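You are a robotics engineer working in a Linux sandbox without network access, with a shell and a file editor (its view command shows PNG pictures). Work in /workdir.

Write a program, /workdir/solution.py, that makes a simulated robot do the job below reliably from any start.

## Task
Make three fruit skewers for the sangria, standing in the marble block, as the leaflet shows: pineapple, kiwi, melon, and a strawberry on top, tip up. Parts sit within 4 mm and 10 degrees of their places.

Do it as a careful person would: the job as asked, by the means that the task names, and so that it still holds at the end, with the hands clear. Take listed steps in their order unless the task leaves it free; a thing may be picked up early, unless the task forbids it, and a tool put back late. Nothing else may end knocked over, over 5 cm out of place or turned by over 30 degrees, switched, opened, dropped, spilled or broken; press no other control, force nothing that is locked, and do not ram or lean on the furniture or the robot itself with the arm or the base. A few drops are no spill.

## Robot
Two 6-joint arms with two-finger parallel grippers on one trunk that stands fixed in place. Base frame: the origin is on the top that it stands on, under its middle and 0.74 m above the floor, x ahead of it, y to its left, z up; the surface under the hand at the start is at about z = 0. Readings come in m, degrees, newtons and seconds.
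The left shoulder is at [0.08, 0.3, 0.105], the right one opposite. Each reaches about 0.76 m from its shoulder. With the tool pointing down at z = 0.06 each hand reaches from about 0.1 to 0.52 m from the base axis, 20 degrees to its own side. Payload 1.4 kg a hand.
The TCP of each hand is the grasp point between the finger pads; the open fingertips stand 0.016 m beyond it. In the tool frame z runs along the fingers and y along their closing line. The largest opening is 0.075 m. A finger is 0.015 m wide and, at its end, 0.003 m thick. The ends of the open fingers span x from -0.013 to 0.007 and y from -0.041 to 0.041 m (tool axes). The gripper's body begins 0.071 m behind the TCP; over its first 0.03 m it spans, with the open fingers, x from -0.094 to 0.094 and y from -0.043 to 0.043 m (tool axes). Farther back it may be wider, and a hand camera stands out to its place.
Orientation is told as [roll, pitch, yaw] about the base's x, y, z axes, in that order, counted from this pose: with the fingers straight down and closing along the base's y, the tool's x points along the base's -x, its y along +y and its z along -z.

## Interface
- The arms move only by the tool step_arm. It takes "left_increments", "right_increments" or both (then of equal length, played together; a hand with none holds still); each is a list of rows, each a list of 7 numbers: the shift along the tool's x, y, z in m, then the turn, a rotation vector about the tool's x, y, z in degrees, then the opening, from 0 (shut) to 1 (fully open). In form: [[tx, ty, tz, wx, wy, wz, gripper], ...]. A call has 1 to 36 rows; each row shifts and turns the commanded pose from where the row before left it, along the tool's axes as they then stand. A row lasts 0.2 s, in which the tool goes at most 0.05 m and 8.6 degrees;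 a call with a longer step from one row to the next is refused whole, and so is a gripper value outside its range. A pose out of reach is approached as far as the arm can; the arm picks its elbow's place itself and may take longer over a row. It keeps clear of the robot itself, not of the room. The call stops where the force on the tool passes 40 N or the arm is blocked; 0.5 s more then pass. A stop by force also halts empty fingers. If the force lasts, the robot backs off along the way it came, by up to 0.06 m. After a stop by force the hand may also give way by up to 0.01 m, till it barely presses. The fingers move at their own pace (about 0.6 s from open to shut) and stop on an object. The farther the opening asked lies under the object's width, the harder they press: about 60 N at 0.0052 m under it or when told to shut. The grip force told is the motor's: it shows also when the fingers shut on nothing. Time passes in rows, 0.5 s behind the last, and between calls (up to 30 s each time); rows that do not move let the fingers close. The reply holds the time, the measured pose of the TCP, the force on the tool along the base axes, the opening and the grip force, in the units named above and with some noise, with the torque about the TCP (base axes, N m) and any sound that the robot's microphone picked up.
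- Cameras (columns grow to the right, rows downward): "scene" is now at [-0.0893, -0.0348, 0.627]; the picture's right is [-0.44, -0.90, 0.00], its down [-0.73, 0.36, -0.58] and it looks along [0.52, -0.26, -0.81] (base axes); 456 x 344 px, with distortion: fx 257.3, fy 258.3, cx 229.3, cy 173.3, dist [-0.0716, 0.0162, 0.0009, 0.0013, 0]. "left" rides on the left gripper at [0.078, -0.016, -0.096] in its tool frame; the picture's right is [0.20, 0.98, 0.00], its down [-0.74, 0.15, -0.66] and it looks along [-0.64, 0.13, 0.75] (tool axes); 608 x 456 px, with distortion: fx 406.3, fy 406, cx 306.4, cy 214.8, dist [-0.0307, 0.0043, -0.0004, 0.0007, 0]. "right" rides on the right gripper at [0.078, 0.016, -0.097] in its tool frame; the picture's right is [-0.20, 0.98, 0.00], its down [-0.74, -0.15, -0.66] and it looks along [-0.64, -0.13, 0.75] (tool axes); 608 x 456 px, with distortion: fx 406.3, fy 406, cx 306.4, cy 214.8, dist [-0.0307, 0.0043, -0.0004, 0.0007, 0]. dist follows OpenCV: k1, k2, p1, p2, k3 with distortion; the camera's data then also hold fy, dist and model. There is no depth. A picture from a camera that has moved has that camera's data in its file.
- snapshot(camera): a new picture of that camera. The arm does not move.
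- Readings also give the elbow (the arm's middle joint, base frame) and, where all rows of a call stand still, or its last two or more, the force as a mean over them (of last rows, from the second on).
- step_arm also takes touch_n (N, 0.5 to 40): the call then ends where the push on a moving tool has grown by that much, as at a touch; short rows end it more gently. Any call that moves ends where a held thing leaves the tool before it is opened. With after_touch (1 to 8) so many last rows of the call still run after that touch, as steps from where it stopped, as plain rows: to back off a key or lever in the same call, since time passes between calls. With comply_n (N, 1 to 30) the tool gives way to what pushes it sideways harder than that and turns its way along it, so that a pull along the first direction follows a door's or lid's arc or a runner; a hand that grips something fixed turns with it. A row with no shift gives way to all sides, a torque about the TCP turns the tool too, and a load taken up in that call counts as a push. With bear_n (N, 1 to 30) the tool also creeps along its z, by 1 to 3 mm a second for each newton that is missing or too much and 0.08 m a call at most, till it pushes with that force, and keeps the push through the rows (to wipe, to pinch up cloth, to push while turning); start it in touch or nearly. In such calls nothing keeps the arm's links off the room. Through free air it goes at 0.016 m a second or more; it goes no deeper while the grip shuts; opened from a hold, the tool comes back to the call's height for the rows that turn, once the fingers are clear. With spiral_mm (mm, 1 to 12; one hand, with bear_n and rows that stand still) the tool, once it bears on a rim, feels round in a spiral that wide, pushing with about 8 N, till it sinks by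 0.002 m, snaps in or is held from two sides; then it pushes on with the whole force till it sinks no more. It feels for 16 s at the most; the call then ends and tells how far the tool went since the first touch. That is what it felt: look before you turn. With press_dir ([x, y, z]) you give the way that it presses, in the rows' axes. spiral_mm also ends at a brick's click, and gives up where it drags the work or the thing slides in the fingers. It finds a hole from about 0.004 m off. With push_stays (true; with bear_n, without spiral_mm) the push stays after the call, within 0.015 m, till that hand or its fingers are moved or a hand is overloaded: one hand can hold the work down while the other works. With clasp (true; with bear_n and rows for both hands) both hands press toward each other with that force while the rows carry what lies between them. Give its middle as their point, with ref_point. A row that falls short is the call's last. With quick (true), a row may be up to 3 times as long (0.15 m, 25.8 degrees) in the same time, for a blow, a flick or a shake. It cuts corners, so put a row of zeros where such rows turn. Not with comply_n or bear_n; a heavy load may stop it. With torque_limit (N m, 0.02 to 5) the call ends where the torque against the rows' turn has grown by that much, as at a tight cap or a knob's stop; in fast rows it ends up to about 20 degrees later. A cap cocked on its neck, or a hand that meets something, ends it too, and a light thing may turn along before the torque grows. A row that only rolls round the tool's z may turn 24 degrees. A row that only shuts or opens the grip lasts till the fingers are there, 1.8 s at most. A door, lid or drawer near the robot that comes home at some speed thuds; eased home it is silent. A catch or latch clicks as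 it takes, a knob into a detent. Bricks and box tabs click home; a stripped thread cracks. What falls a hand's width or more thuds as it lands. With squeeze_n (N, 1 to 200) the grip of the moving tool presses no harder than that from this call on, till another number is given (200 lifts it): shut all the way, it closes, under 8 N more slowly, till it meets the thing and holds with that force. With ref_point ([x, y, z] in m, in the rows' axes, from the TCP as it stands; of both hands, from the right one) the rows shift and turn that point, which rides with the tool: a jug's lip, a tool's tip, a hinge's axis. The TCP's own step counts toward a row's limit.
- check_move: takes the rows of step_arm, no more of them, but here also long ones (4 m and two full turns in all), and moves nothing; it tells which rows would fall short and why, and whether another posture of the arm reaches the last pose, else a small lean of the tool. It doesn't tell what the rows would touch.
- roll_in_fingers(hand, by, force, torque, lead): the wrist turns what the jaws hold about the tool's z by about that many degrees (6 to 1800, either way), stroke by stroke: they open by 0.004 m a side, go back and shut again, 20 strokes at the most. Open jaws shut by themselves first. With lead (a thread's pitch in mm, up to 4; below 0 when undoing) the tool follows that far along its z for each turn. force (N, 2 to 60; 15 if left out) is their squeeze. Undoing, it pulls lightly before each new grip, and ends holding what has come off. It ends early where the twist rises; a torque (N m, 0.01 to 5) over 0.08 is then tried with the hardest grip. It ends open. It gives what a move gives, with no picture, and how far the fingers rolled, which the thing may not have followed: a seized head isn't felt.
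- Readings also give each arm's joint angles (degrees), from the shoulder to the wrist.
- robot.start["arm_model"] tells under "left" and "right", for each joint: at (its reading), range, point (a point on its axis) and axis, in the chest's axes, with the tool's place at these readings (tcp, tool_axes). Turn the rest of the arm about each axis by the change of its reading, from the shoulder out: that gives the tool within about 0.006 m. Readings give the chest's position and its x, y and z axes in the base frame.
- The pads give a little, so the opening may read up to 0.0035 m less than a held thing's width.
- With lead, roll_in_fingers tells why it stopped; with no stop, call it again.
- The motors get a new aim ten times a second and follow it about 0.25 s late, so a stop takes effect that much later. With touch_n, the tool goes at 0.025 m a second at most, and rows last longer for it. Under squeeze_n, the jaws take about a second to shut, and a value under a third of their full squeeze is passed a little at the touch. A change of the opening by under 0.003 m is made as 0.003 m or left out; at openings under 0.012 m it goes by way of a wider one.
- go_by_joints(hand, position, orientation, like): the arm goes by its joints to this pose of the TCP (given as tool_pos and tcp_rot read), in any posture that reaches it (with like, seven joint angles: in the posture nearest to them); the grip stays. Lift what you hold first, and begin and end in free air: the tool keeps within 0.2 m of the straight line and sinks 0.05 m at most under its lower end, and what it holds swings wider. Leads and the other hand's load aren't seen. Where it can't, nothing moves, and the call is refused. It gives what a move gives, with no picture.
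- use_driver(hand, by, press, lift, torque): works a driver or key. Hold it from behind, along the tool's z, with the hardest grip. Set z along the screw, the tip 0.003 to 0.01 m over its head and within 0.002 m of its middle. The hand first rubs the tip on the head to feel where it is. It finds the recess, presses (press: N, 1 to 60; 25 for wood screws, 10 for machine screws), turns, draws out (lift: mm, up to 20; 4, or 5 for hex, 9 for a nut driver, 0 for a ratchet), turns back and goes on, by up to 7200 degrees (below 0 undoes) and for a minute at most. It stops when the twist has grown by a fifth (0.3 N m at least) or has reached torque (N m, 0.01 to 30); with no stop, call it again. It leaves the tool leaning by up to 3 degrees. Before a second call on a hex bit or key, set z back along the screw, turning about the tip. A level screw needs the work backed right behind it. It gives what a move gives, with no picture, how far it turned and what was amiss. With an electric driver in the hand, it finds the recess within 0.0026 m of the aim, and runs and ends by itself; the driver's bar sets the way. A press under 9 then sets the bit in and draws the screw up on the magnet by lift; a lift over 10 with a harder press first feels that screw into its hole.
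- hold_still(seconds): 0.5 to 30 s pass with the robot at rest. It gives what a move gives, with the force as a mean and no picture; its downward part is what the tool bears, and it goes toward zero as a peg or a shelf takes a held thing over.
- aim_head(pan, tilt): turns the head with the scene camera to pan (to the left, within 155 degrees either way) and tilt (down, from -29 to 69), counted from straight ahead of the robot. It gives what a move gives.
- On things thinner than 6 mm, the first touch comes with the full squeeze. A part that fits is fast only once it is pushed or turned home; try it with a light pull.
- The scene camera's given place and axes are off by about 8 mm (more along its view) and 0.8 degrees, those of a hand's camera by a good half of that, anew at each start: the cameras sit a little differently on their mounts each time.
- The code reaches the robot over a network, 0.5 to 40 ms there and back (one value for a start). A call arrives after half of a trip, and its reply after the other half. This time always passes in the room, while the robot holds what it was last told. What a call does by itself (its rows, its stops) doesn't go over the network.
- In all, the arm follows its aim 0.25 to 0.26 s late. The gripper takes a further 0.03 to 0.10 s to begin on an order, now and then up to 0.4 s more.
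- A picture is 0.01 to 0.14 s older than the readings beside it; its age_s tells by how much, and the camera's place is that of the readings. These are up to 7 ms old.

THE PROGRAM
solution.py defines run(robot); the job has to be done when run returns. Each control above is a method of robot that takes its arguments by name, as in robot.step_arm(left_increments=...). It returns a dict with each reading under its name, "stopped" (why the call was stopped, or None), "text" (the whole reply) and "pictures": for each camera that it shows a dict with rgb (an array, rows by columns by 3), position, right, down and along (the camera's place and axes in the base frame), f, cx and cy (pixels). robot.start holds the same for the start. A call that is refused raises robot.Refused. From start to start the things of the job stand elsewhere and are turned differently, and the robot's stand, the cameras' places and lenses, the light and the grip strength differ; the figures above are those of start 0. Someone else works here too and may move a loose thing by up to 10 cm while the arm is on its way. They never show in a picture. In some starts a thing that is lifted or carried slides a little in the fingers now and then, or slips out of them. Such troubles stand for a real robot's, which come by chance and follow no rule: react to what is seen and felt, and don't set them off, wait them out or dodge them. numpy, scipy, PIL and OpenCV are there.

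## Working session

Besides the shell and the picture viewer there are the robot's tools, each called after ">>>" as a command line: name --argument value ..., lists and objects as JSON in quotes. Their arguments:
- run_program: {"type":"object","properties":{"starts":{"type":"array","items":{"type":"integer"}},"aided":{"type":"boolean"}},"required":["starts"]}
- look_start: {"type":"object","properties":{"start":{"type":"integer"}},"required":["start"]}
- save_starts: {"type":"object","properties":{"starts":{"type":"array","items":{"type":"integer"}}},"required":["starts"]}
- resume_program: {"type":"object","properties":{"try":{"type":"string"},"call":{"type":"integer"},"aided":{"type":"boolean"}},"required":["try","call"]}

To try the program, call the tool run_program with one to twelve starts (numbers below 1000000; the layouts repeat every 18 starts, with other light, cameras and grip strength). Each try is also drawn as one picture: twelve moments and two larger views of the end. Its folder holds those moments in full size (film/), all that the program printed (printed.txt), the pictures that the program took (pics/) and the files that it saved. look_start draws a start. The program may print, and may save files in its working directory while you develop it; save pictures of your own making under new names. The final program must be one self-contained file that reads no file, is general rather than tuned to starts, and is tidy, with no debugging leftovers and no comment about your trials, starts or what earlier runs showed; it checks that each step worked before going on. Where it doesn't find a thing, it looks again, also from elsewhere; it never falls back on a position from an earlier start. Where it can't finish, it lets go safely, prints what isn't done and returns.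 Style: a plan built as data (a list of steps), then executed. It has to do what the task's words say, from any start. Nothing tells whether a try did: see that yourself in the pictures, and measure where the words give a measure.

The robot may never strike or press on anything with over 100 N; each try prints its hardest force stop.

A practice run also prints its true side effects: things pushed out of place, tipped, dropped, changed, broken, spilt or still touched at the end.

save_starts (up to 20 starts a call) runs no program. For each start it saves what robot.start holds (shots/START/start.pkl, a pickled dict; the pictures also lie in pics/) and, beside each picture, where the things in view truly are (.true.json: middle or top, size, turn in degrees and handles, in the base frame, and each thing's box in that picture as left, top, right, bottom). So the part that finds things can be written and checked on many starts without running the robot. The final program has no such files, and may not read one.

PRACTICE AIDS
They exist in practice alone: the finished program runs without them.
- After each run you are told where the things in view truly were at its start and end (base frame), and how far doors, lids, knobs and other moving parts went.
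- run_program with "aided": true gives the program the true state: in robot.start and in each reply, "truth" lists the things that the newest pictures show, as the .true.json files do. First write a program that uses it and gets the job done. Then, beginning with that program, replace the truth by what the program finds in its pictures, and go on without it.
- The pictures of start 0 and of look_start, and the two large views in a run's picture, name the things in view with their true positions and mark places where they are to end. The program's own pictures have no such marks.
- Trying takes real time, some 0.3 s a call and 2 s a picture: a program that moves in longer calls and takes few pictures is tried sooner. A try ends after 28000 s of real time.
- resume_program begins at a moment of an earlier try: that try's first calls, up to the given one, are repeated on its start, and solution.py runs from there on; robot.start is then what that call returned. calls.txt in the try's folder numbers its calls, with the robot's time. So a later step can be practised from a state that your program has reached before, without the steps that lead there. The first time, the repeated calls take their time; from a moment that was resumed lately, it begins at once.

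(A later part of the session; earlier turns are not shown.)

View /workdir/v/all0.png

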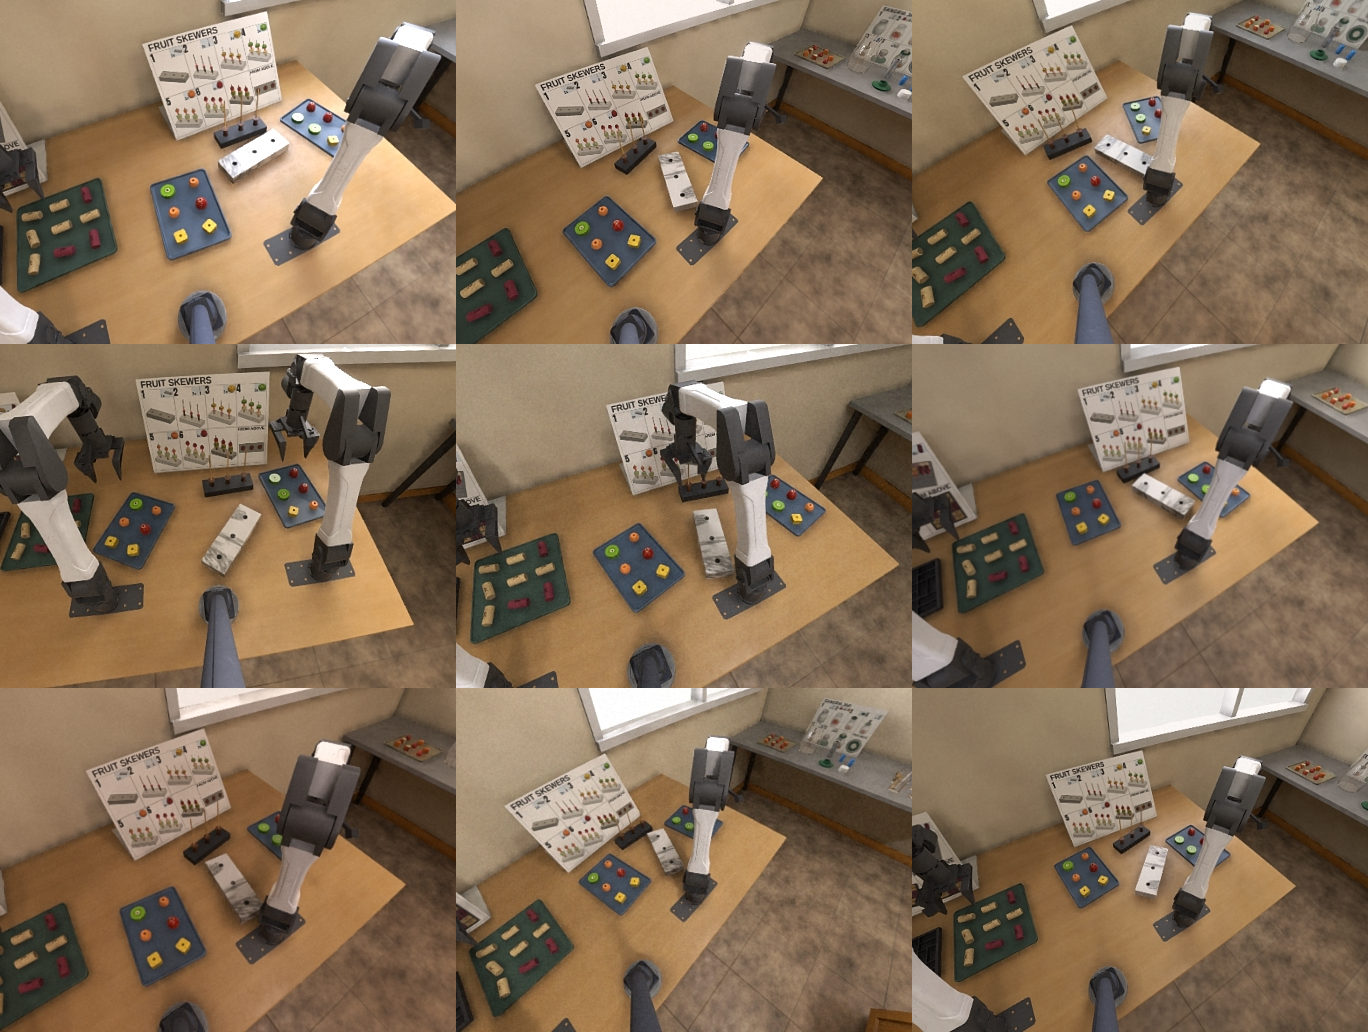

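View /workdir/v/all1.png

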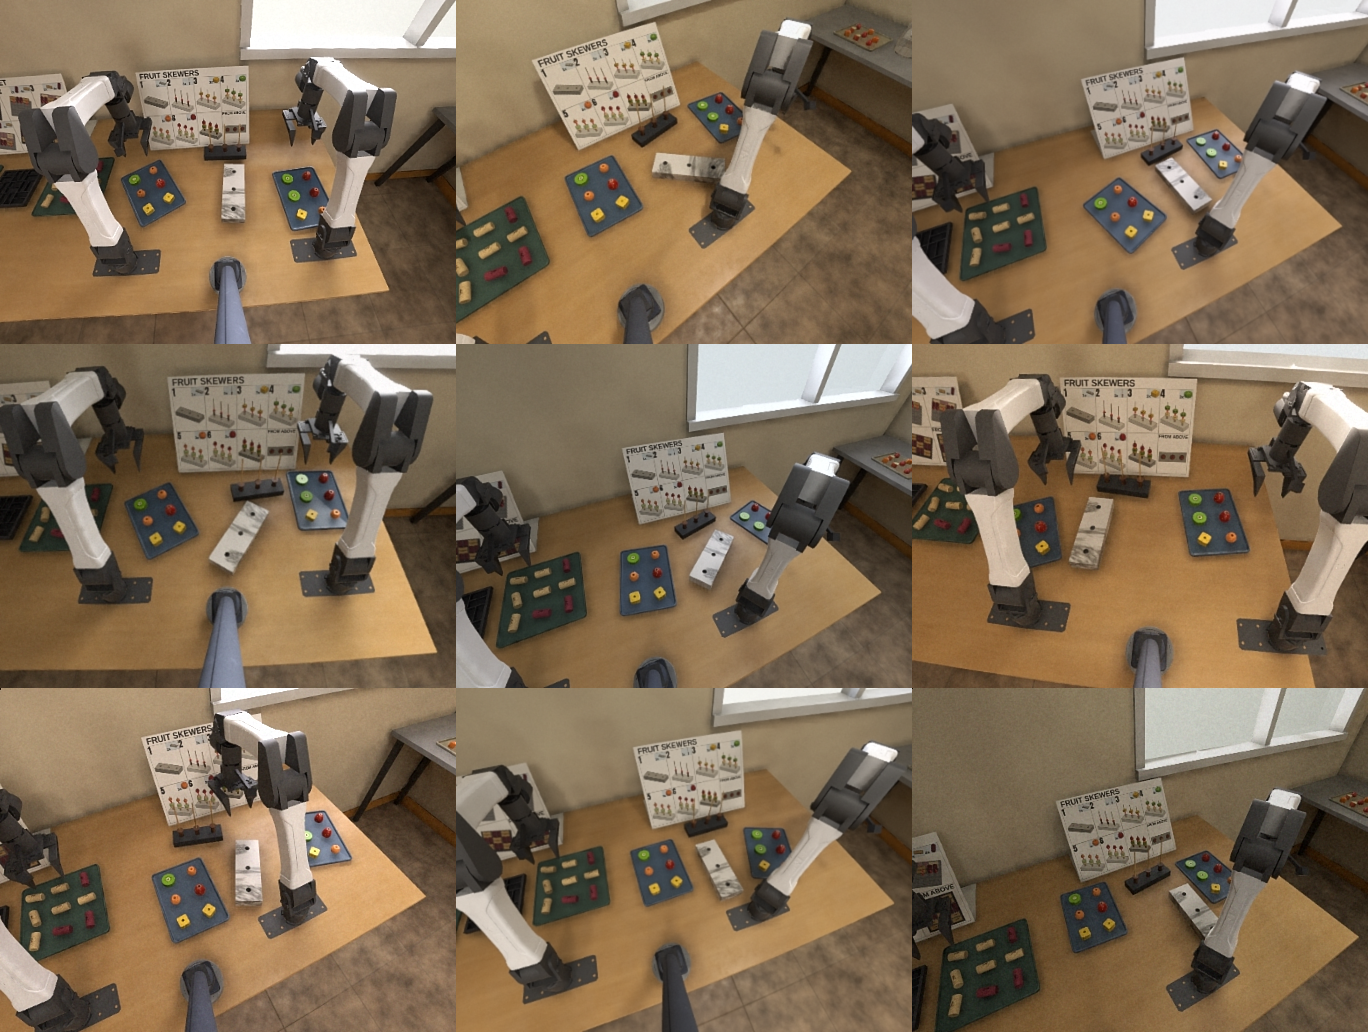

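View /workdir/v/s0.png

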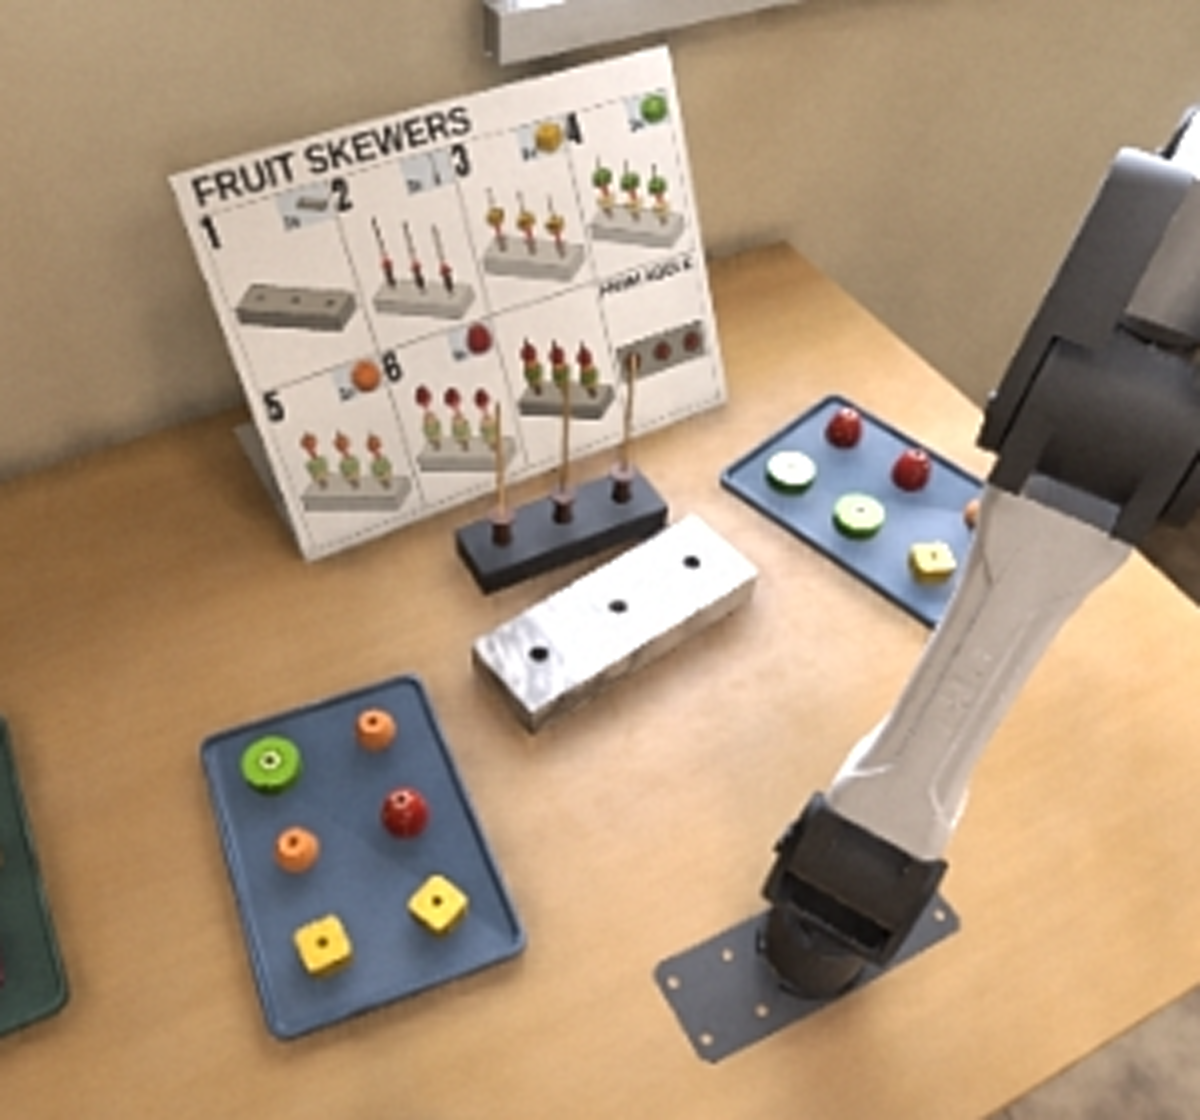

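```bash
mkdir -p /workdir/dev && cd /workdir/dev && cat > kin.py <<'EOF'
import numpy as np, cv2
from scipy.spatial.transform import Rotation as Rot
DOWN = np.diag([-1.0, 1.0, -1.0])
JOINTS = [0, 1, 3, 4, 5, 6]

def rotvec(v):
    return cv2.Rodrigues(np.asarray(v, float).reshape(3))[0]
def logrot(R):
    return Rot.from_matrix(R).as_rotvec()
def pose(R, p):
    T = np.eye(4); T[:3, :3] = R; T[:3, 3] = p
    return T
def inv(T):
    return pose(T[:3, :3].T, -T[:3, :3].T @ T[:3, 3])
def ortho(M):
    u, _, vt = np.linalg.svd(M)
    return u @ vt
def tool_pose(r, side):
    return pose(Rot.from_euler('xyz', r[side + '_tcp_rot'], degrees=True).as_matrix() @ DOWN, r[side + '_tool_pos'])
def aim(yaw, tilt):
    """tilt>0: fingers lean forward (away from camera side), camera below; tilt<0 camera above"""
    return rotvec([0, 0, np.radians(yaw)]) @ rotvec([0, -np.radians(tilt), 0]) @ DOWN

class Chain:
    def __init__(self, start, side):
        m = start['arm_model'][side]
        C = np.array(start['chest axes']).T; o = np.array(start['chest position'])
        self.at = np.radians(m['at'])[JOINTS]
        self.lo, self.hi = np.radians(m['range'])[JOINTS].T
        self.axis = (np.array(m['axis'])[JOINTS]) @ C.T
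        self.axis /= np.linalg.norm(self.axis, axis=1)[:, None]
        self.point = np.array(m['point'])[JOINTS] @ C.T + o
        self.home = pose(C @ ortho(np.array(m['tool_axes']).T), C @ m['tcp'] + o)
    def frames(self, q):
        T = np.eye(4); A = np.zeros((6, 3)); P = np.zeros((6, 3)); L = []
        for i in range(6):
            A[i] = T[:3, :3] @ self.axis[i]; P[i] = T[:3, :3] @ self.point[i] + T[:3, 3]
            R = rotvec(self.axis[i] * (q[i] - self.at[i]))
            T = T @ pose(R, self.point[i] - R @ self.point[i]); L.append(T)
        return T @ self.home, A, P, L
    def fk(self, q):
        return self.frames(q)[0]
    def jac(self, q):
        T, A, P, _ = self.frames(q)
        return T, np.vstack([np.cross(A, T[:3, 3] - P).T, A.T])
    def ik(self, G, q=None, n=40):
        if q is None:
            d = G[:3, 3] - self.point[0] - 0.15 * G[:3, 2]
            q = np.radians([0, 20, 85, 50, 90, 0]); q[0] = np.arctan2(d[1], d[0]) * self.axis[0, 2]
        q = q.copy(); w = np.array([1, 1, 1, .2, .2, .2])
        for _ in range(n):
            T, J = self.jac(q)
            e = np.r_[G[:3, 3] - T[:3, 3], cv2.Rodrigues(G[:3, :3] @ T[:3, :3].T)[0].ravel()] * w
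            if np.abs(e).max() < 2e-5: break
            J = J * w[:, None]
            dq = np.linalg.solve(J.T @ J + 1e-5 * np.eye(6), J.T @ e)
            q = np.clip(q + dq * min(1, 0.5 / np.abs(dq).max()), self.lo, self.hi)
        return q, np.linalg.norm(e)
    def margin(self, q):
        return np.degrees(np.minimum(q - self.lo, self.hi - q).min())
EOF
cat > t1.py <<'EOF'
from kin import *
import pickle
s=pickle.load(open('../shots/0/start.pkl','rb'))
c=Chain(s,'right')
print(c.fk(np.radians(s['right_joint angles'])[JOINTS]), tool_pose(s,'right'))
q=np.radians([0,0,90,0,90,0]); T,A,P,L=c.frames(q); print(np.round(T,4),np.round(A,3),np.round(P,4))
for z in (0.02,0.06,0.20):
  for r in (0.10,0.15,0.2,0.3,0.4,0.48):
    print('z',z,'r',r)
    for tilt in (-60,-45,-30,0,15,30,45,60):
        row=''
        for yaw in range(-180,180,15):
            q,e=c.ik(pose(aim(yaw,tilt),[0.06+r,-0.3,z]))
            row+= '  .' if e>1e-3 else '%3d'%c.margin(q)
        print('  %4d'%tilt,row)
EOF
python3 t1.py
```

```text
[[-0.99996615  0.00518857  0.00638637  0.1876128 ]
 [ 0.00515954  0.99997632 -0.00455391 -0.62270972]
 [-0.00640985 -0.00452081 -0.99996924  0.12182881]
 [ 0.          0.          0.          1.        ]] [[-0.99996192  0.00527245  0.00695365  0.188     ]
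 [ 0.00523584  0.99997239 -0.00527245 -0.6227    ]
 [-0.00698126 -0.00523584 -0.99996192  0.1218    ]
 [ 0.          0.          0.          1.        ]]
[[ 1.000e-04 -1.000e-04  1.000e+00  5.652e-01]
 [ 0.000e+00  1.000e+00  1.000e-04 -3.000e-01]
 [-1.000e+00  0.000e+00  1.000e-04  3.851e-01]
 [ 0.000e+00  0.000e+00  0.000e+00  1.000e+00]] [[ 0.  0.  1.]
 [-0.  1.  0.]
 [-0.  1.  0.]
 [-0.  1. -0.]
 [ 0.  0. -1.]
 [ 1.  0.  0.]] [[ 0.0599 -0.3     0.0641]
 [ 0.0799 -0.3     0.105 ]
 [ 0.0798 -0.3     0.3691]
 [ 0.3249 -0.3     0.429 ]
 [ 0.3989 -0.3     0.4685]
 [ 0.4342 -0.3     0.429 ]]
z 0.02 r 0.1
   -60   .  3 11 16 23 24 20 17 13 10  8  7  7  7  8 10 13 17 20 24 23 16 11  7
   -45   .  4  8 13 18 24 24 21 19 17 15 14 14 14 15 17 19 21 24 24 18 13  8  4
   -30   .  5  9 12 16 21 26 25 24 22 21 21 20 21 21 22 24 25 26 21 16 12  9  5
     0   .  .  .  7 19 20 21 23 24 25 25 26 26 26 25 25 24 23 21 20 19  7  .  .
    15   .  .  .  .  . 12 21 21 20 20 19 19 19 19 19 20 20 21 21 12  .  .  .  .
    30   .  .  .  .  .  .  0 15 19 17 15 14 13 14 15 17 19 15  0  .  .  .  .  .
    45   .  .  .  .  .  .  .  .  . 10 12 10  . 10 12 10  .  .  .  .  .  .  .  .
    60   .  .  .  .  .  .  .  .  .  .  .  .  .  .  .  .  .  .  .  .  .  .  .  .
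z 0.02 r 0.15
   -60   .  .  5 15 24 27 20 14  8  4  1  0  .  0  1  4  8 14 20 27 24 15  5  .
   -45   .  .  4 12 20 29 26 21 16 13 10  9  8  9 10 13 16 21 26 29 20 12  4  .
   -30   .  .  8 13 20 26 30 27 24 21 19 18 17 18 19 21 24 27 30 26 20 13  8  .
     0   .  .  .  . 14 26 28 30 31 33 34 34 34 34 34 33 31 30 28 26 14  .  .  .
    15   .  .  .  .  . 12 27 27 26 26 25 25 25 25 25 26 26 27 27 12  .  .  .  .
    30   .  .  .  .  .  .  8 25 23 20 17 16 15 16 17 20 23 25  8  .  .  .  .  .
    45   .  .  .  .  .  .  .  3 20 16 11  8  7  8 11 16 20  3  .  .  .  .  .  .
    60   .  .  .  .  .  .  .  .  . 11  7  1  .  0  7 11  .  .  .  .  .  .  .  .
z 0.02 r 0.2
   -60   .  .  . 14 28 29 19 10  3  .  .  .  .  .  .  .  3 10 19 29 28 14  .  .
   -45   .  .  3 14 25 35 27 19 13  8  4  2  1  2  4  8 13 19 27 35 25 14  3  .
   -30   .  .  . 17 25 33 32 27 22 18 15 13 13 13 15 18 22 27 32 33 25 17  .  .
     0   .  .  .  . 10 25 36 36 37 37 37 37 37 37 37 37 37 36 36 25 10  .  .  .
    15   .  .  .  .  . 12 27 36 35 34 33 33 32 33 33 34 35 36 27 12  .  .  .  .
    30   .  .  .  .  .  . 13 30 30 26 23 21 20 21 23 26 30 30 13  .  .  .  .  .
    45   .  .  .  .  .  .  . 13 27 19 13  9  8  9 13 19 27 13  .  .  .  .  .  .
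    60   .  .  .  .  .  .  .  . 13 15  4  .  .  .  4 15 13  .  .  .  .  .  .  .
z 0.02 r 0.3
   -60   .  .  .  4 28 32 14  0  .  .  .  .  .  .  .  .  .  0 14 32 28  4  .  .
   -45   .  .  .  5 27 40 24 12  2  .  .  .  .  .  .  .  2 12 24 40 27  5  .  .
   -30   .  .  .  1 20 37 31 22 14  7  3  0  .  0  3  7 14 22 31 37 20  1  .  .
     0   .  .  .  .  5 21 35 35 34 34 33 33 33 33 33 34 34 35 35 21  5  .  .  .
    15   .  .  .  .  . 12 27 38 42 46 48 50 51 50 48 46 42 38 27 12  .  .  .  .
    30   .  .  .  .  .  1 18 35 49 44 40 38 37 38 40 44 49 35 18  1  .  .  .  .
    45   .  .  .  .  .  .  5 25 43 34 28 24 22 24 28 34 43 25  5  .  .  .  .  .
    60   .  .  .  .  .  .  . 10 28 25 15  9  7  9 15 25 28 10  .  .  .  .  .  .
z 0.02 r 0.4
   -60   .  .  .  . 16 29  4  .  .  .  .  .  .  .  .  .  .  .  4 29 16  .  .  .
   -45   .  .  .  . 16 36 16  .  .  .  .  .  .  .  .  .  .  . 16 36 16  .  .  .
   -30   .  .  .  . 13 31 22  9  .  .  .  .  .  .  .  .  .  9 22 31 13  .  .  .
     0   .  .  .  .  3 19 27 26 24 23 22 21 21 21 22 23 24 26 27 19  3  .  .  .
    15   .  .  .  .  . 12 26 31 35 39 42 43 44 43 42 39 35 31 26 12  .  .  .  .
    30   .  .  .  .  .  4 20 34 45 54 61 61 61 61 61 54 45 34 20  4  .  .  .  .
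    45   .  .  .  .  .  . 10 31 45 52 49 45 43 45 49 52 45 31 10  .  .  .  .  .
    60   .  .  .  .  .  .  . 22 30 39 35 30 28 30 35 39 30 22  .  .  .  .  .  .
z 0.02 r 0.48
   -60   .  .  .  .  8 26  .  .  .  .  .  .  .  .  .  .  .  .  . 26  8  .  .  .
   -45   .  .  .  . 10 28  .  .  .  .  .  .  .  .  .  .  .  .  . 28 10  .  .  .
   -30   .  .  .  .  9 26  6  .  .  .  .  .  .  .  .  .  .  .  6 26  9  .  .  .
     0   .  .  .  .  2 15 12  9  4  .  .  .  .  .  .  .  4  9 12 15  2  .  .  .
    15   .  .  .  .  .  6 12 17 22 26 29 31 32 31 29 26 22 17 12  6  .  .  .  .
    30   .  .  .  .  .  .  8 23 36 46 54 58 60 58 54 46 36 23  8  .  .  .  .  .
    45   .  .  .  .  .  .  0 26 46 53 63 65 64 65 63 53 46 26  0  .  .  .  .  .
    60   .  .  .  .  .  .  . 26 31 41 54 49 47 49 54 41 31 26  .  .  .  .  .  .
z 0.06 r 0.1
   -60   .  3 12 17 16 13 10  7  4  2  0  .  .  .  0  2  4  7 10 13 16 17 12  8
   -45   .  2  8 12 14 14 12 11  9  7  6  5  5  5  6  7  9 11 12 14 14 12  8  2
   -30   .  .  2  8 12 13 14 13 13 12 11 10 10 10 11 12 13 13 14 13 12  8  2  .
     0   .  .  .  7 10 12 14 16 17 18 19 20 20 20 19 18 17 16 14 12 10  7  .  .
    15   .  .  .  .  .  8 11 14 17 19 21 22 22 22 21 19 17 14 11  8  .  .  .  .
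    30   .  .  .  .  .  .  0  7 11 15 19 22 21 22 19 15 11  7  0  .  .  .  .  .
    45   .  .  .  .  .  .  .  .  .  2  4  9  0 10  4  2  .  .  .  .  .  .  .  .
    60   .  .  .  .  .  .  .  .  .  .  .  .  .  .  .  .  .  .  .  .  .  .  .  .
z 0.06 r 0.15
   -60   .  1  8 17 22 16 10  5  1  .  .  .  .  .  .  .  1  5 10 16 22 17  8  1
   -45   .  7 11 18 22 19 15 11  7  4  2  1  0  1  2  4  7 11 15 19 22 18 11  7
   -30   .  . 17 21 22 21 19 16 14 12 10  9  8  9 10 12 14 16 19 21 22 21 17  .
     0   .  .  .  . 14 20 21 22 23 24 24 25 25 25 24 24 23 22 21 20 14  .  .  .
    15   .  .  .  .  . 12 19 22 25 28 30 31 32 31 30 28 25 22 19 12  .  .  .  .
    30   .  .  .  .  .  .  8 19 24 28 26 25 24 25 26 28 24 19  8  .  .  .  .  .
    45   .  .  .  .  .  .  .  3 18 24 20 17 16 17 20 24 18  3  .  .  .  .  .  .
    60   .  .  .  .  .  .  .  .  . 11 16  7  .  7 16 11  .  .  .  .  .  .  .  .
z 0.06 r 0.2
   -60   .  .  3 17 30 20 10  3  .  .  .  .  .  .  .  .  .  3 10 20 30 17  3  .
   -45   .  .  8 19 29 25 17 11  5  0  .  .  .  .  .  0  5 11 17 25 29 19  8  .
   -30   .  .  . 18 31 27 22 17 13 10  7  5  5  5  7 10 13 17 22 27 31 18  .  .
     0   .  .  .  . 10 25 25 26 26 27 27 27 27 27 27 27 26 26 25 25 10  .  .  .
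    15   .  .  .  .  . 12 24 27 31 34 36 37 38 37 36 34 31 27 24 12  .  .  .  .
    30   .  .  .  .  .  . 13 26 33 34 31 29 29 29 31 34 33 26 13  .  .  .  .  .
    45   .  .  .  .  .  .  . 13 32 27 22 18 17 18 22 27 32 13  .  .  .  .  .  .
    60   .  .  .  .  .  .  .  . 13 22 13  7  6  7 13 22 13  .  .  .  .  .  .  .
z 0.06 r 0.3
   -60   .  .  .  4 28 26  7  .  .  .  .  .  .  .  .  .  .  .  7 26 28  4  .  .
   -45   .  .  .  5 27 31 17  5  .  .  .  .  .  .  .  .  .  5 17 31 27  5  .  .
   -30   .  .  .  1 20 32 22 14  6  0  .  .  .  .  .  0  6 14 22 32 20  1  .  .
     0   .  .  .  .  5 21 26 26 25 25 25 24 24 24 25 25 25 26 26 21  5  .  .  .
    15   .  .  .  .  . 12 25 29 33 37 39 41 41 41 39 37 33 29 25 12  .  .  .  .
    30   .  .  .  .  .  1 18 31 40 48 47 45 44 45 47 48 40 31 18  1  .  .  .  .
    45   .  .  .  .  .  .  5 25 44 40 34 30 29 30 34 40 44 25  5  .  .  .  .  .
    60   .  .  .  .  .  .  . 10 28 31 21 16 14 16 21 31 28 10  .  .  .  .  .  .
z 0.06 r 0.4
   -60   .  .  .  . 16 26  .  .  .  .  .  .  .  .  .  .  .  .  . 26 16  .  .  .
   -45   .  .  .  . 16 29  9  .  .  .  .  .  .  .  .  .  .  .  9 29 16  .  .  .
   -30   .  .  .  . 13 28 15  1  .  .  .  .  .  .  .  .  .  1 15 28 13  .  .  .
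     0   .  .  .  .  3 19 19 17 16 15 13 13 12 13 13 15 16 17 19 19  3  .  .  .
    15   .  .  .  .  . 12 18 22 27 30 33 35 36 35 33 30 27 22 18 12  .  .  .  .
    30   .  .  .  .  .  4 15 26 37 46 53 57 58 57 53 46 37 26 15  4  .  .  .  .
    45   .  .  .  .  .  .  8 27 45 52 54 50 48 50 54 52 45 27  8  .  .  .  .  .
    60   .  .  .  .  .  .  . 22 30 39 39 34 32 34 39 39 30 22  .  .  .  .  .  .
z 0.06 r 0.48
   -60   .  .  .  .  8 20  .  .  .  .  .  .  .  .  .  .  .  .  . 20  8  .  .  .
   -45   .  .  .  . 10 21  .  .  .  .  .  .  .  .  .  .  .  .  . 21 10  .  .  .
   -30   .  .  .  .  9 18  .  .  .  .  .  .  .  .  .  .  .  .  . 18  9  .  .  .
     0   .  .  .  .  2  6  2  .  .  .  .  .  .  .  .  .  .  .  2  6  2  .  .  .
    15   .  .  .  .  .  .  1  7 13 17 20 22 23 22 20 17 13  7  1  .  .  .  .  .
    30   .  .  .  .  .  .  . 14 27 38 45 50 51 50 45 38 27 14  .  .  .  .  .  .
    45   .  .  .  .  .  .  . 18 40 53 63 70 68 70 63 53 40 18  .  .  .  .  .  .
    60   .  .  .  .  .  .  . 19 31 41 54 53 51 53 54 41 31 19  .  .  .  .  .  .
z 0.2 r 0.1
   -60   .  .  .  .  .  .  .  .  .  .  .  .  .  .  .  .  .  .  .  .  .  .  .  .
   -45   .  .  .  .  .  .  .  .  .  .  .  .  .  .  .  .  .  .  .  .  .  .  .  .
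   -30   .  .  .  .  .  .  .  .  .  .  .  .  .  .  .  .  .  .  .  .  .  .  .  .
     0   .  .  .  .  .  .  .  .  .  .  .  .  .  .  .  .  .  .  .  .  .  .  .  .
    15   .  .  .  .  .  .  .  .  .  .  .  .  .  .  .  .  .  .  .  .  .  .  .  .
    30   .  .  .  .  .  .  .  .  .  .  .  2  3  2  .  .  .  .  .  .  .  .  .  .
    45   .  .  .  .  .  .  .  .  .  .  .  .  .  .  .  .  .  .  .  .  .  .  .  .
    60   .  .  .  .  .  .  .  .  .  .  .  .  .  .  .  .  .  .  .  .  .  .  .  .
z 0.2 r 0.15
   -60   .  .  .  .  .  .  .  .  .  .  .  .  .  .  .  .  .  .  .  .  .  .  .  .
   -45   .  .  .  .  .  .  .  .  .  .  .  .  .  .  .  .  .  .  .  .  .  .  .  .
   -30   .  .  .  .  .  .  .  .  .  .  .  .  .  .  .  .  .  .  .  .  .  .  .  .
     0   .  .  .  .  .  .  .  .  .  .  .  .  .  .  .  .  .  .  .  .  .  .  .  .
    15   .  .  .  .  .  .  .  .  .  .  0  2  2  2  0  .  .  .  .  .  .  .  .  .
    30   .  .  .  .  .  .  .  .  .  1  7 10 12 10  7  1  .  .  .  .  .  .  .  .
    45   .  .  .  .  .  .  .  .  .  .  9 18 21 18  9  .  .  .  .  .  .  .  .  .
    60   .  .  .  .  .  .  .  .  .  .  . 18 17 18  .  .  .  .  .  .  .  .  .  .
z 0.2 r 0.2
   -60   .  . 14  2  .  .  .  .  .  .  .  .  .  .  .  .  .  .  .  .  .  2 14  .
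   -45   .  .  8  3  .  .  .  .  .  .  .  .  .  .  .  .  .  .  .  .  .  3  8  .
   -30   .  .  .  2  .  .  .  .  .  .  .  .  .  .  .  .  .  .  .  .  .  2  .  .
     0   .  .  .  .  .  .  .  .  .  .  .  .  .  .  .  .  .  .  .  .  .  .  .  .
    15   .  .  .  .  .  .  .  .  .  2  4  6  6  6  4  2  .  .  .  .  .  .  .  .
    30   .  .  .  .  .  .  .  .  1  8 14 17 18 17 14  8  1  .  .  .  .  .  .  .
    45   .  .  .  .  .  .  .  .  0 12 22 28 31 28 22 12  0  .  .  .  .  .  .  .
    60   .  .  .  .  .  .  .  .  . 10 29 32 28 32 29 10  .  .  .  .  .  .  .  .
z 0.2 r 0.3
   -60   .  .  .  4 17  .  .  .  .  .  .  .  .  .  .  .  .  .  .  . 17  4  .  .
   -45   .  .  .  5 13  0  .  .  .  .  .  .  .  .  .  .  .  .  .  0 13  5  .  .
   -30   .  .  .  1  9  0  .  .  .  .  .  .  .  .  .  .  .  .  .  0  9  1  .  .
     0   .  .  .  .  .  .  .  .  .  .  .  .  .  .  .  .  .  .  .  .  .  .  .  .
    15   .  .  .  .  .  .  .  .  1  4  7  8  9  8  7  4  1  .  .  .  .  .  .  .
    30   .  .  .  .  .  .  .  .  7 15 21 25 26 25 21 15  8  .  .  .  .  .  .  .
    45   .  .  .  .  .  .  .  . 13 27 36 42 44 42 36 27 13  .  .  .  .  .  .  .
    60   .  .  .  .  .  .  .  . 16 35 48 45 44 45 48 35 16  .  .  .  .  .  .  .
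z 0.2 r 0.4
   -60   .  .  .  . 16  .  .  .  .  .  .  .  .  .  .  .  .  .  .  . 16  .  .  .
   -45   .  .  .  . 16  0  .  .  .  .  .  .  .  .  .  .  .  .  .  0 16  .  .  .
   -30   .  .  .  . 10  .  .  .  .  .  .  .  .  .  .  .  .  .  .  . 10  .  .  .
     0   .  .  .  .  .  .  .  .  .  .  .  .  .  .  .  .  .  .  .  .  .  .  .  .
    15   .  .  .  .  .  .  .  .  .  .  .  0  0  0  .  .  .  .  .  .  .  .  .  .
    30   .  .  .  .  .  .  .  .  3 13 20 24 26 24 20 13  3  .  .  .  .  .  .  .
    45   .  .  .  .  .  .  .  . 14 30 41 47 49 47 41 30 14  .  .  .  .  .  .  .
    60   .  .  .  .  .  .  .  . 26 39 52 59 57 59 52 39 26  .  .  .  .  .  .  .
z 0.2 r 0.48
   -60   .  .  .  .  .  .  .  .  .  .  .  .  .  .  .  .  .  .  .  .  .  .  .  .
   -45   .  .  .  . 10  .  .  .  .  .  .  .  .  .  .  .  .  .  .  . 10  .  .  .
   -30   .  .  .  .  1  .  .  .  .  .  .  .  .  .  .  .  .  .  .  .  1  .  .  .
     0   .  .  .  .  .  .  .  .  .  .  .  .  .  .  .  .  .  .  .  .  .  .  .  .
    15   .  .  .  .  .  .  .  .  .  .  .  .  .  .  .  .  .  .  .  .  .  .  .  .
    30   .  .  .  .  .  .  .  .  .  .  7 14 16 14  7  .  .  .  .  .  .  .  .  .
    45   .  .  .  .  .  .  .  .  3 25 38 44 47 44 38 25  3  .  .  .  .  .  .  .
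    60   .  .  .  .  .  .  .  . 24 41 54 70 73 70 54 41 24  .  .  .  .  .  .  .
```

```bash
cd /workdir/dev && cat > base.py <<'EOF'
import pickle
LOG = []
class Rec:
    def __init__(self, robot):
        self.r = robot; self.start = robot.start; self.Refused = robot.Refused
        LOG.append(('start', {}, robot.start))
    def __getattr__(self, n):
        f = getattr(self.r, n)
        def g(**k):
            o = f(**k); LOG.append((n, k, o)); return o
        return g
def dump():
    pickle.dump(LOG, open('log.pkl', 'wb'))
def rows_between(A, B, grip, step=0.03, turn=7.0):
    dp = B[:3, 3] - A[:3, 3]; dr = logrot(A[:3, :3].T @ B[:3, :3])
    n = max(1, int(np.ceil(max(np.linalg.norm(dp) / step, np.degrees(np.linalg.norm(dr)) / turn))))
    out = []
    for i in range(n):
        R = A[:3, :3] @ rotvec(dr * i / n)
        out.append([*map(float, R.T @ dp / n), *map(float, np.degrees(dr) / n), grip])
    return out
def fmt(T):
    return '%s %s' % (np.round(T[:3, 3] * 1000, 1), np.round(Rot.from_matrix(T[:3, :3] @ DOWN).as_euler('xyz', degrees=True), 1))
class Arm:
    def __init__(self, robot, side):
        self.robot = robot; self.side = side; self.r = robot.start
        self.cmd = tool_pose(self.r, side); self.grip = 1.0
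    @property
    def T(self): return tool_pose(self.r, self.side)
    def go(self, G, grip=None, step=0.03, turn=7.0, **k):
        if grip is not None: self.grip = grip
        rows = rows_between(self.cmd, G, self.grip, step, turn)
        for i in range(0, len(rows), 36):
            self.r = self.robot.step_arm(**{self.side + '_increments': rows[i:i + 36]}, **k)
        self.cmd = G.copy()
        r = self.r; s = self.side
        print('t=%.1f' % r['clock'], s, 'cmd', fmt(G), 'err', np.round((self.T[:3, 3] - G[:3, 3]) * 1000, 1), np.round(np.degrees(logrot(self.T[:3,:3] @ G[:3,:3].T)),1), 'F', r[s + '_ft_force'], 'open', r[s + '_opening'], r[s + '_grasp_force'], 'q', r[s+'_joint angles'], r['stopped'])
        return r
EOF
cat > e1.py <<'EOF'
def run(robot):
    robot = Rec(robot)
    try:
        a = Arm(robot, 'right')
        r = a.go(a.cmd); print(r['text']); print(r.keys(), list(r.get('pictures', {})))
        print(r.get('truth'))
        for i in range(2): a.go(a.cmd)
        a.go(pose(aim(-20, 30), [0.30, -0.5, 0.2]))
        for i in range(2): a.go(a.cmd)
        a.go(pose(aim(0, 30), [0.38, -0.32, 0.2])); robot.snapshot(camera='right')
        a.go(pose(aim(0, 45), [0.42, -0.322, 0.22])); robot.snapshot(camera='right')
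        a.go(pose(aim(0, 40), [0.48, -0.25, 0.24])); robot.snapshot(camera='right')
        a.go(pose(aim(0, 40), [0.48, -0.35, 0.24])); robot.snapshot(camera='right')
        a.go(pose(aim(0, 30), [0.38, -0.32, 0.2]))
        a.go(pose(aim(0, 20), [0.38, -0.32, 0.12])); robot.snapshot(camera='right'); robot.snapshot(camera='scene')
        a.go(pose(aim(0, 30), [0.41, -0.322, 0.08])); robot.snapshot(camera='right')
        a.go(pose(aim(0, 0), [0.34, -0.313, 0.12])); robot.snapshot(camera='right')
        a.go(pose(aim(0, -10), [0.34, -0.313, 0.075])); robot.snapshot(camera='right')
        for d in ([1,0,0],[1,0,0],[1,0,0],[1,0,0],[-1,0,0],[-1,0,0],[-1,0,0],[-1,0,0],[-1,0,0],[-1,0,0],[0,1,0],[0,1,0],[0,1,0],[0,1,0],[0,-1,0],[0,-1,0],[0,-1,0],[0,-1,0],[0,-1,0],[0,-1,0]):
            G = a.cmd.copy(); G[:3, 3] += np.array(d) * 0.002; a.go(G)
        a.go(pose(aim(20, 0), [0.30, -0.2, 0.12]))
        a.go(pose(aim(45, 20), [0.26, -0.10, 0.10])); robot.snapshot(camera='right')
        a.go(pose(aim(45, 30), [0.26, -0.10, 0.065])); robot.snapshot(camera='right'); 
        r = robot.aim_head(pan=-10, tilt=58); print(r['text'], list(r.get('pictures', {})))
        r = robot.snapshot(camera='scene'); print(r['text'])
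    finally:
        dump()
EOF
cat kin.py base.py e1.py > ../solution.py
```

```text
(no output)
```

>>> run_program --starts '[0]' --aided true

```text
start 0: the program ran to its end; ended at 37 s after 51 calls; force stops 0; side effects: none; picture: runs/003_start0/film.png
truly, at the start (base frame, m): marble skewer block middle [0.341, -0.313, 0.016], turned 100.0 degrees; skewer middle [0.448, -0.267, 0.086], turned -90.0 degrees; pineapple chunk middle [0.192, -0.02, 0.015], turned 92.0 degrees; kiwi round middle [0.349, -0.55, 0.013], turned 97.0 degrees; melon ball middle [0.329, -0.108, 0.017], turned 58.0 degrees; hulled strawberry middle [0.371, -0.623, 0.021], turned 63.0 degrees; skewer middle [0.448, -0.322, 0.086], turned -90.0 degrees; pineapple chunk middle [0.186, -0.096, 0.015], turned 24.0 degrees; kiwi round middle [0.418, -0.529, 0.013], turned 29.0 degrees; melon ball middle [0.264, -0.027, 0.017], turned -10.0 degrees; hulled strawberry middle [0.44, -0.602, 0.021], turned -5.0 degrees; skewer middle [0.448, -0.377, 0.086], turned -90.0 degrees; pineapple chunk middle [0.28, -0.571, 0.015], turned -22.0 degrees; kiwi round middle [0.336, -0.033, 0.013], turned -61.0 degrees; melon ball middle [0.302, -0.643, 0.017], turned -56.0 degrees; hulled strawberry middle [0.257, -0.102, 0.021], turned -95.0 degrees
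truly, at the end (base frame, m): marble skewer block middle [0.341, -0.313, 0.016], turned 100.0 degrees; skewer middle [0.448, -0.267, 0.086], turned -90.0 degrees; pineapple chunk middle [0.192, -0.02, 0.015], turned 92.0 degrees; melon ball middle [0.329, -0.108, 0.017], turned 58.0 degrees; skewer middle [0.448, -0.322, 0.086], turned -90.0 degrees; pineapple chunk middle [0.186, -0.096, 0.015], turned 24.0 degrees; melon ball middle [0.264, -0.027, 0.017], turned -10.0 degrees; skewer middle [0.447, -0.377, 0.086], turned -90.0 degrees; pineapple chunk middle [0.28, -0.571, 0.015], turned -22.0 degrees; kiwi round middle [0.336, -0.033, 0.013], turned -61.0 degrees; hulled strawberry middle [0.257, -0.102, 0.021], turned -95.0 degrees; fruit plate middle [0.261, -0.064, 0.006], turned -95.0 degrees; pale cork middle [0.427, 0.26, 0.016], turned -2.0 degrees; pale cork middle [0.427, 0.336, 0.016], turned -15.0 degrees; pale cork middle [0.355, 0.26, 0.016], turned 0.0 degrees; pale cork middle [0.355, 0.336, 0.016], turned 105.0 degrees
0.1 q [-1.4, 21.3, 0.0, 94.0, 75.5, 90.0, -1.7] None
t=27.1 right cmd [ 336. -305.   75.] [ 0. 10.  0.] err [-1.3 -1.  -3. ] [0.3 0.8 0.1] F [-0.5, -1.0, -1.9] open 0.0749 0.0 q [-1.1, 21.3, 0.0, 94.1, 75.4, 90.0, -1.3] None
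t=27.9 right cmd [ 336. -307.   75.] [ 0. 10.  0.] err [-1.4  0.2 -2.7] [0.3 0.8 0.1] F [2.7, 0.1, 0.0] open 0.0749 0.0 q [-1.2, 21.3, 0.0, 94.1, 75.4, 90.0, -1.3] None
t=28.6 right cmd [ 336. -309.   75.] [ 0. 10.  0.] err [-1.1  1.5 -2.7] [ 0.3  0.8 -0.1] F [2.4, 0.5, -0.3] open 0.0749 0.2 q [-1.4, 21.3, 0.0, 94.1, 75.3, 90.0, -1.4] None
t=29.3 right cmd [ 336. -311.   75.] [ 0. 10.  0.] err [-1.4  2.2 -2.7] [ 0.3  0.7 -0.2] F [3.6, 1.7, 0.2] open 0.0749 0.0 q [-1.6, 21.3, 0.0, 94.1, 75.3, 90.0, -1.5] None
t=30.0 right cmd [ 336. -313.   75.] [ 0. 10.  0.] err [-1.3  2.5 -2.7] [ 0.3  0.8 -0.2] F [0.6, 1.4, -1.0] open 0.0749 0.0 q [-1.9, 21.3, 0.0, 94.1, 75.4, 90.0, -1.7] None
t=30.7 right cmd [ 336. -315.   75.] [ 0. 10.  0.] err [-1.5  3.1 -2.8] [ 0.3  0.8 -0.2] F [1.9, 0.3, 0.2] open 0.0749 0.1 q [-2.2, 21.3, 0.0, 94.1, 75.4, 90.0, -2.0] None
t=31.4 right cmd [ 336. -317.   75.] [ 0. 10.  0.] err [-1.4  2.2 -2.8] [ 0.4  0.7 -0.2] F [1.4, 1.0, -0.5] open 0.0749 0.0 q [-2.6, 21.3, 0.0, 94.1, 75.3, 90.1, -2.5] None
t=32.9 right cmd [ 300. -200.  120.] [ 0.  0. 20.] err [ 1.3 -2.8 -2.7] [-0.   0.9 -0. ] F [-3.7, -2.1, -3.1] open 0.0749 0.1 q [21.5, 7.8, 0.0, 98.2, 74.9, 89.7, 1.5] None
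t=34.4 right cmd [ 260. -100.  100.] [  0. -20.  45.] err [ 0.5  0.7 -1. ] [-0.1  0.6 -0.6] F [4.6, 3.3, 2.7] open 0.0749 0.1 q [44.8, -5.7, 0.0, 115.7, 50.5, 89.8, 0.5] None
t=35.3 right cmd [ 260. -100.   65.] [  0. -30.  45.] err [0.  0.9 0.2] [-0.2  0.4 -0.4] F [3.3, 5.1, 2.1] open 0.0749 0.1 q [45.1, -13.2, 0.0, 132.1, 31.5, 90.0, 0.5] None
clock: 36.5
left_tool_pos: [0.3975, 0.295, 0.1152]
left_tcp_rot: [-0.4, 0.8, 0.0]
left_ft_force: [0.7, 0.4, 0.2]
left_ft_torque: [-0.01, -0.03, 0.0]
left_opening: 0.0749
left_grasp_force: 0.0
left_joint angles: [0.6, 25.3, 0.0, 76.0, 79.5, 89.6, 0.6]
left_elbow: [0.1929, 0.2991, 0.3439]
right_tool_pos: [0.2597, -0.0991, 0.0651]
right_tcp_rot: [0.2, -29.6, 44.5]
right_ft_force: [1.7, 2.8, 0.7]
right_ft_torque: [-0.06, 0.09, -0.02]
right_opening: 0.0749
right_grasp_force: 0.0
right_joint angles: [45.1, -13.2, 0.0, 132.2, 31.4, 90.1, 0.5]
right_elbow: [0.032, -0.3292, 0.3618]
chest position: [-0.0001, -0.0, 0.105]
chest axes: [[1.0, 0.0, 0.0], [0.0, 1.0, 0.0], [0.0, 0.0, 1.0]]
head pan, tilt: [-10.0, 57.9] []
taken
```

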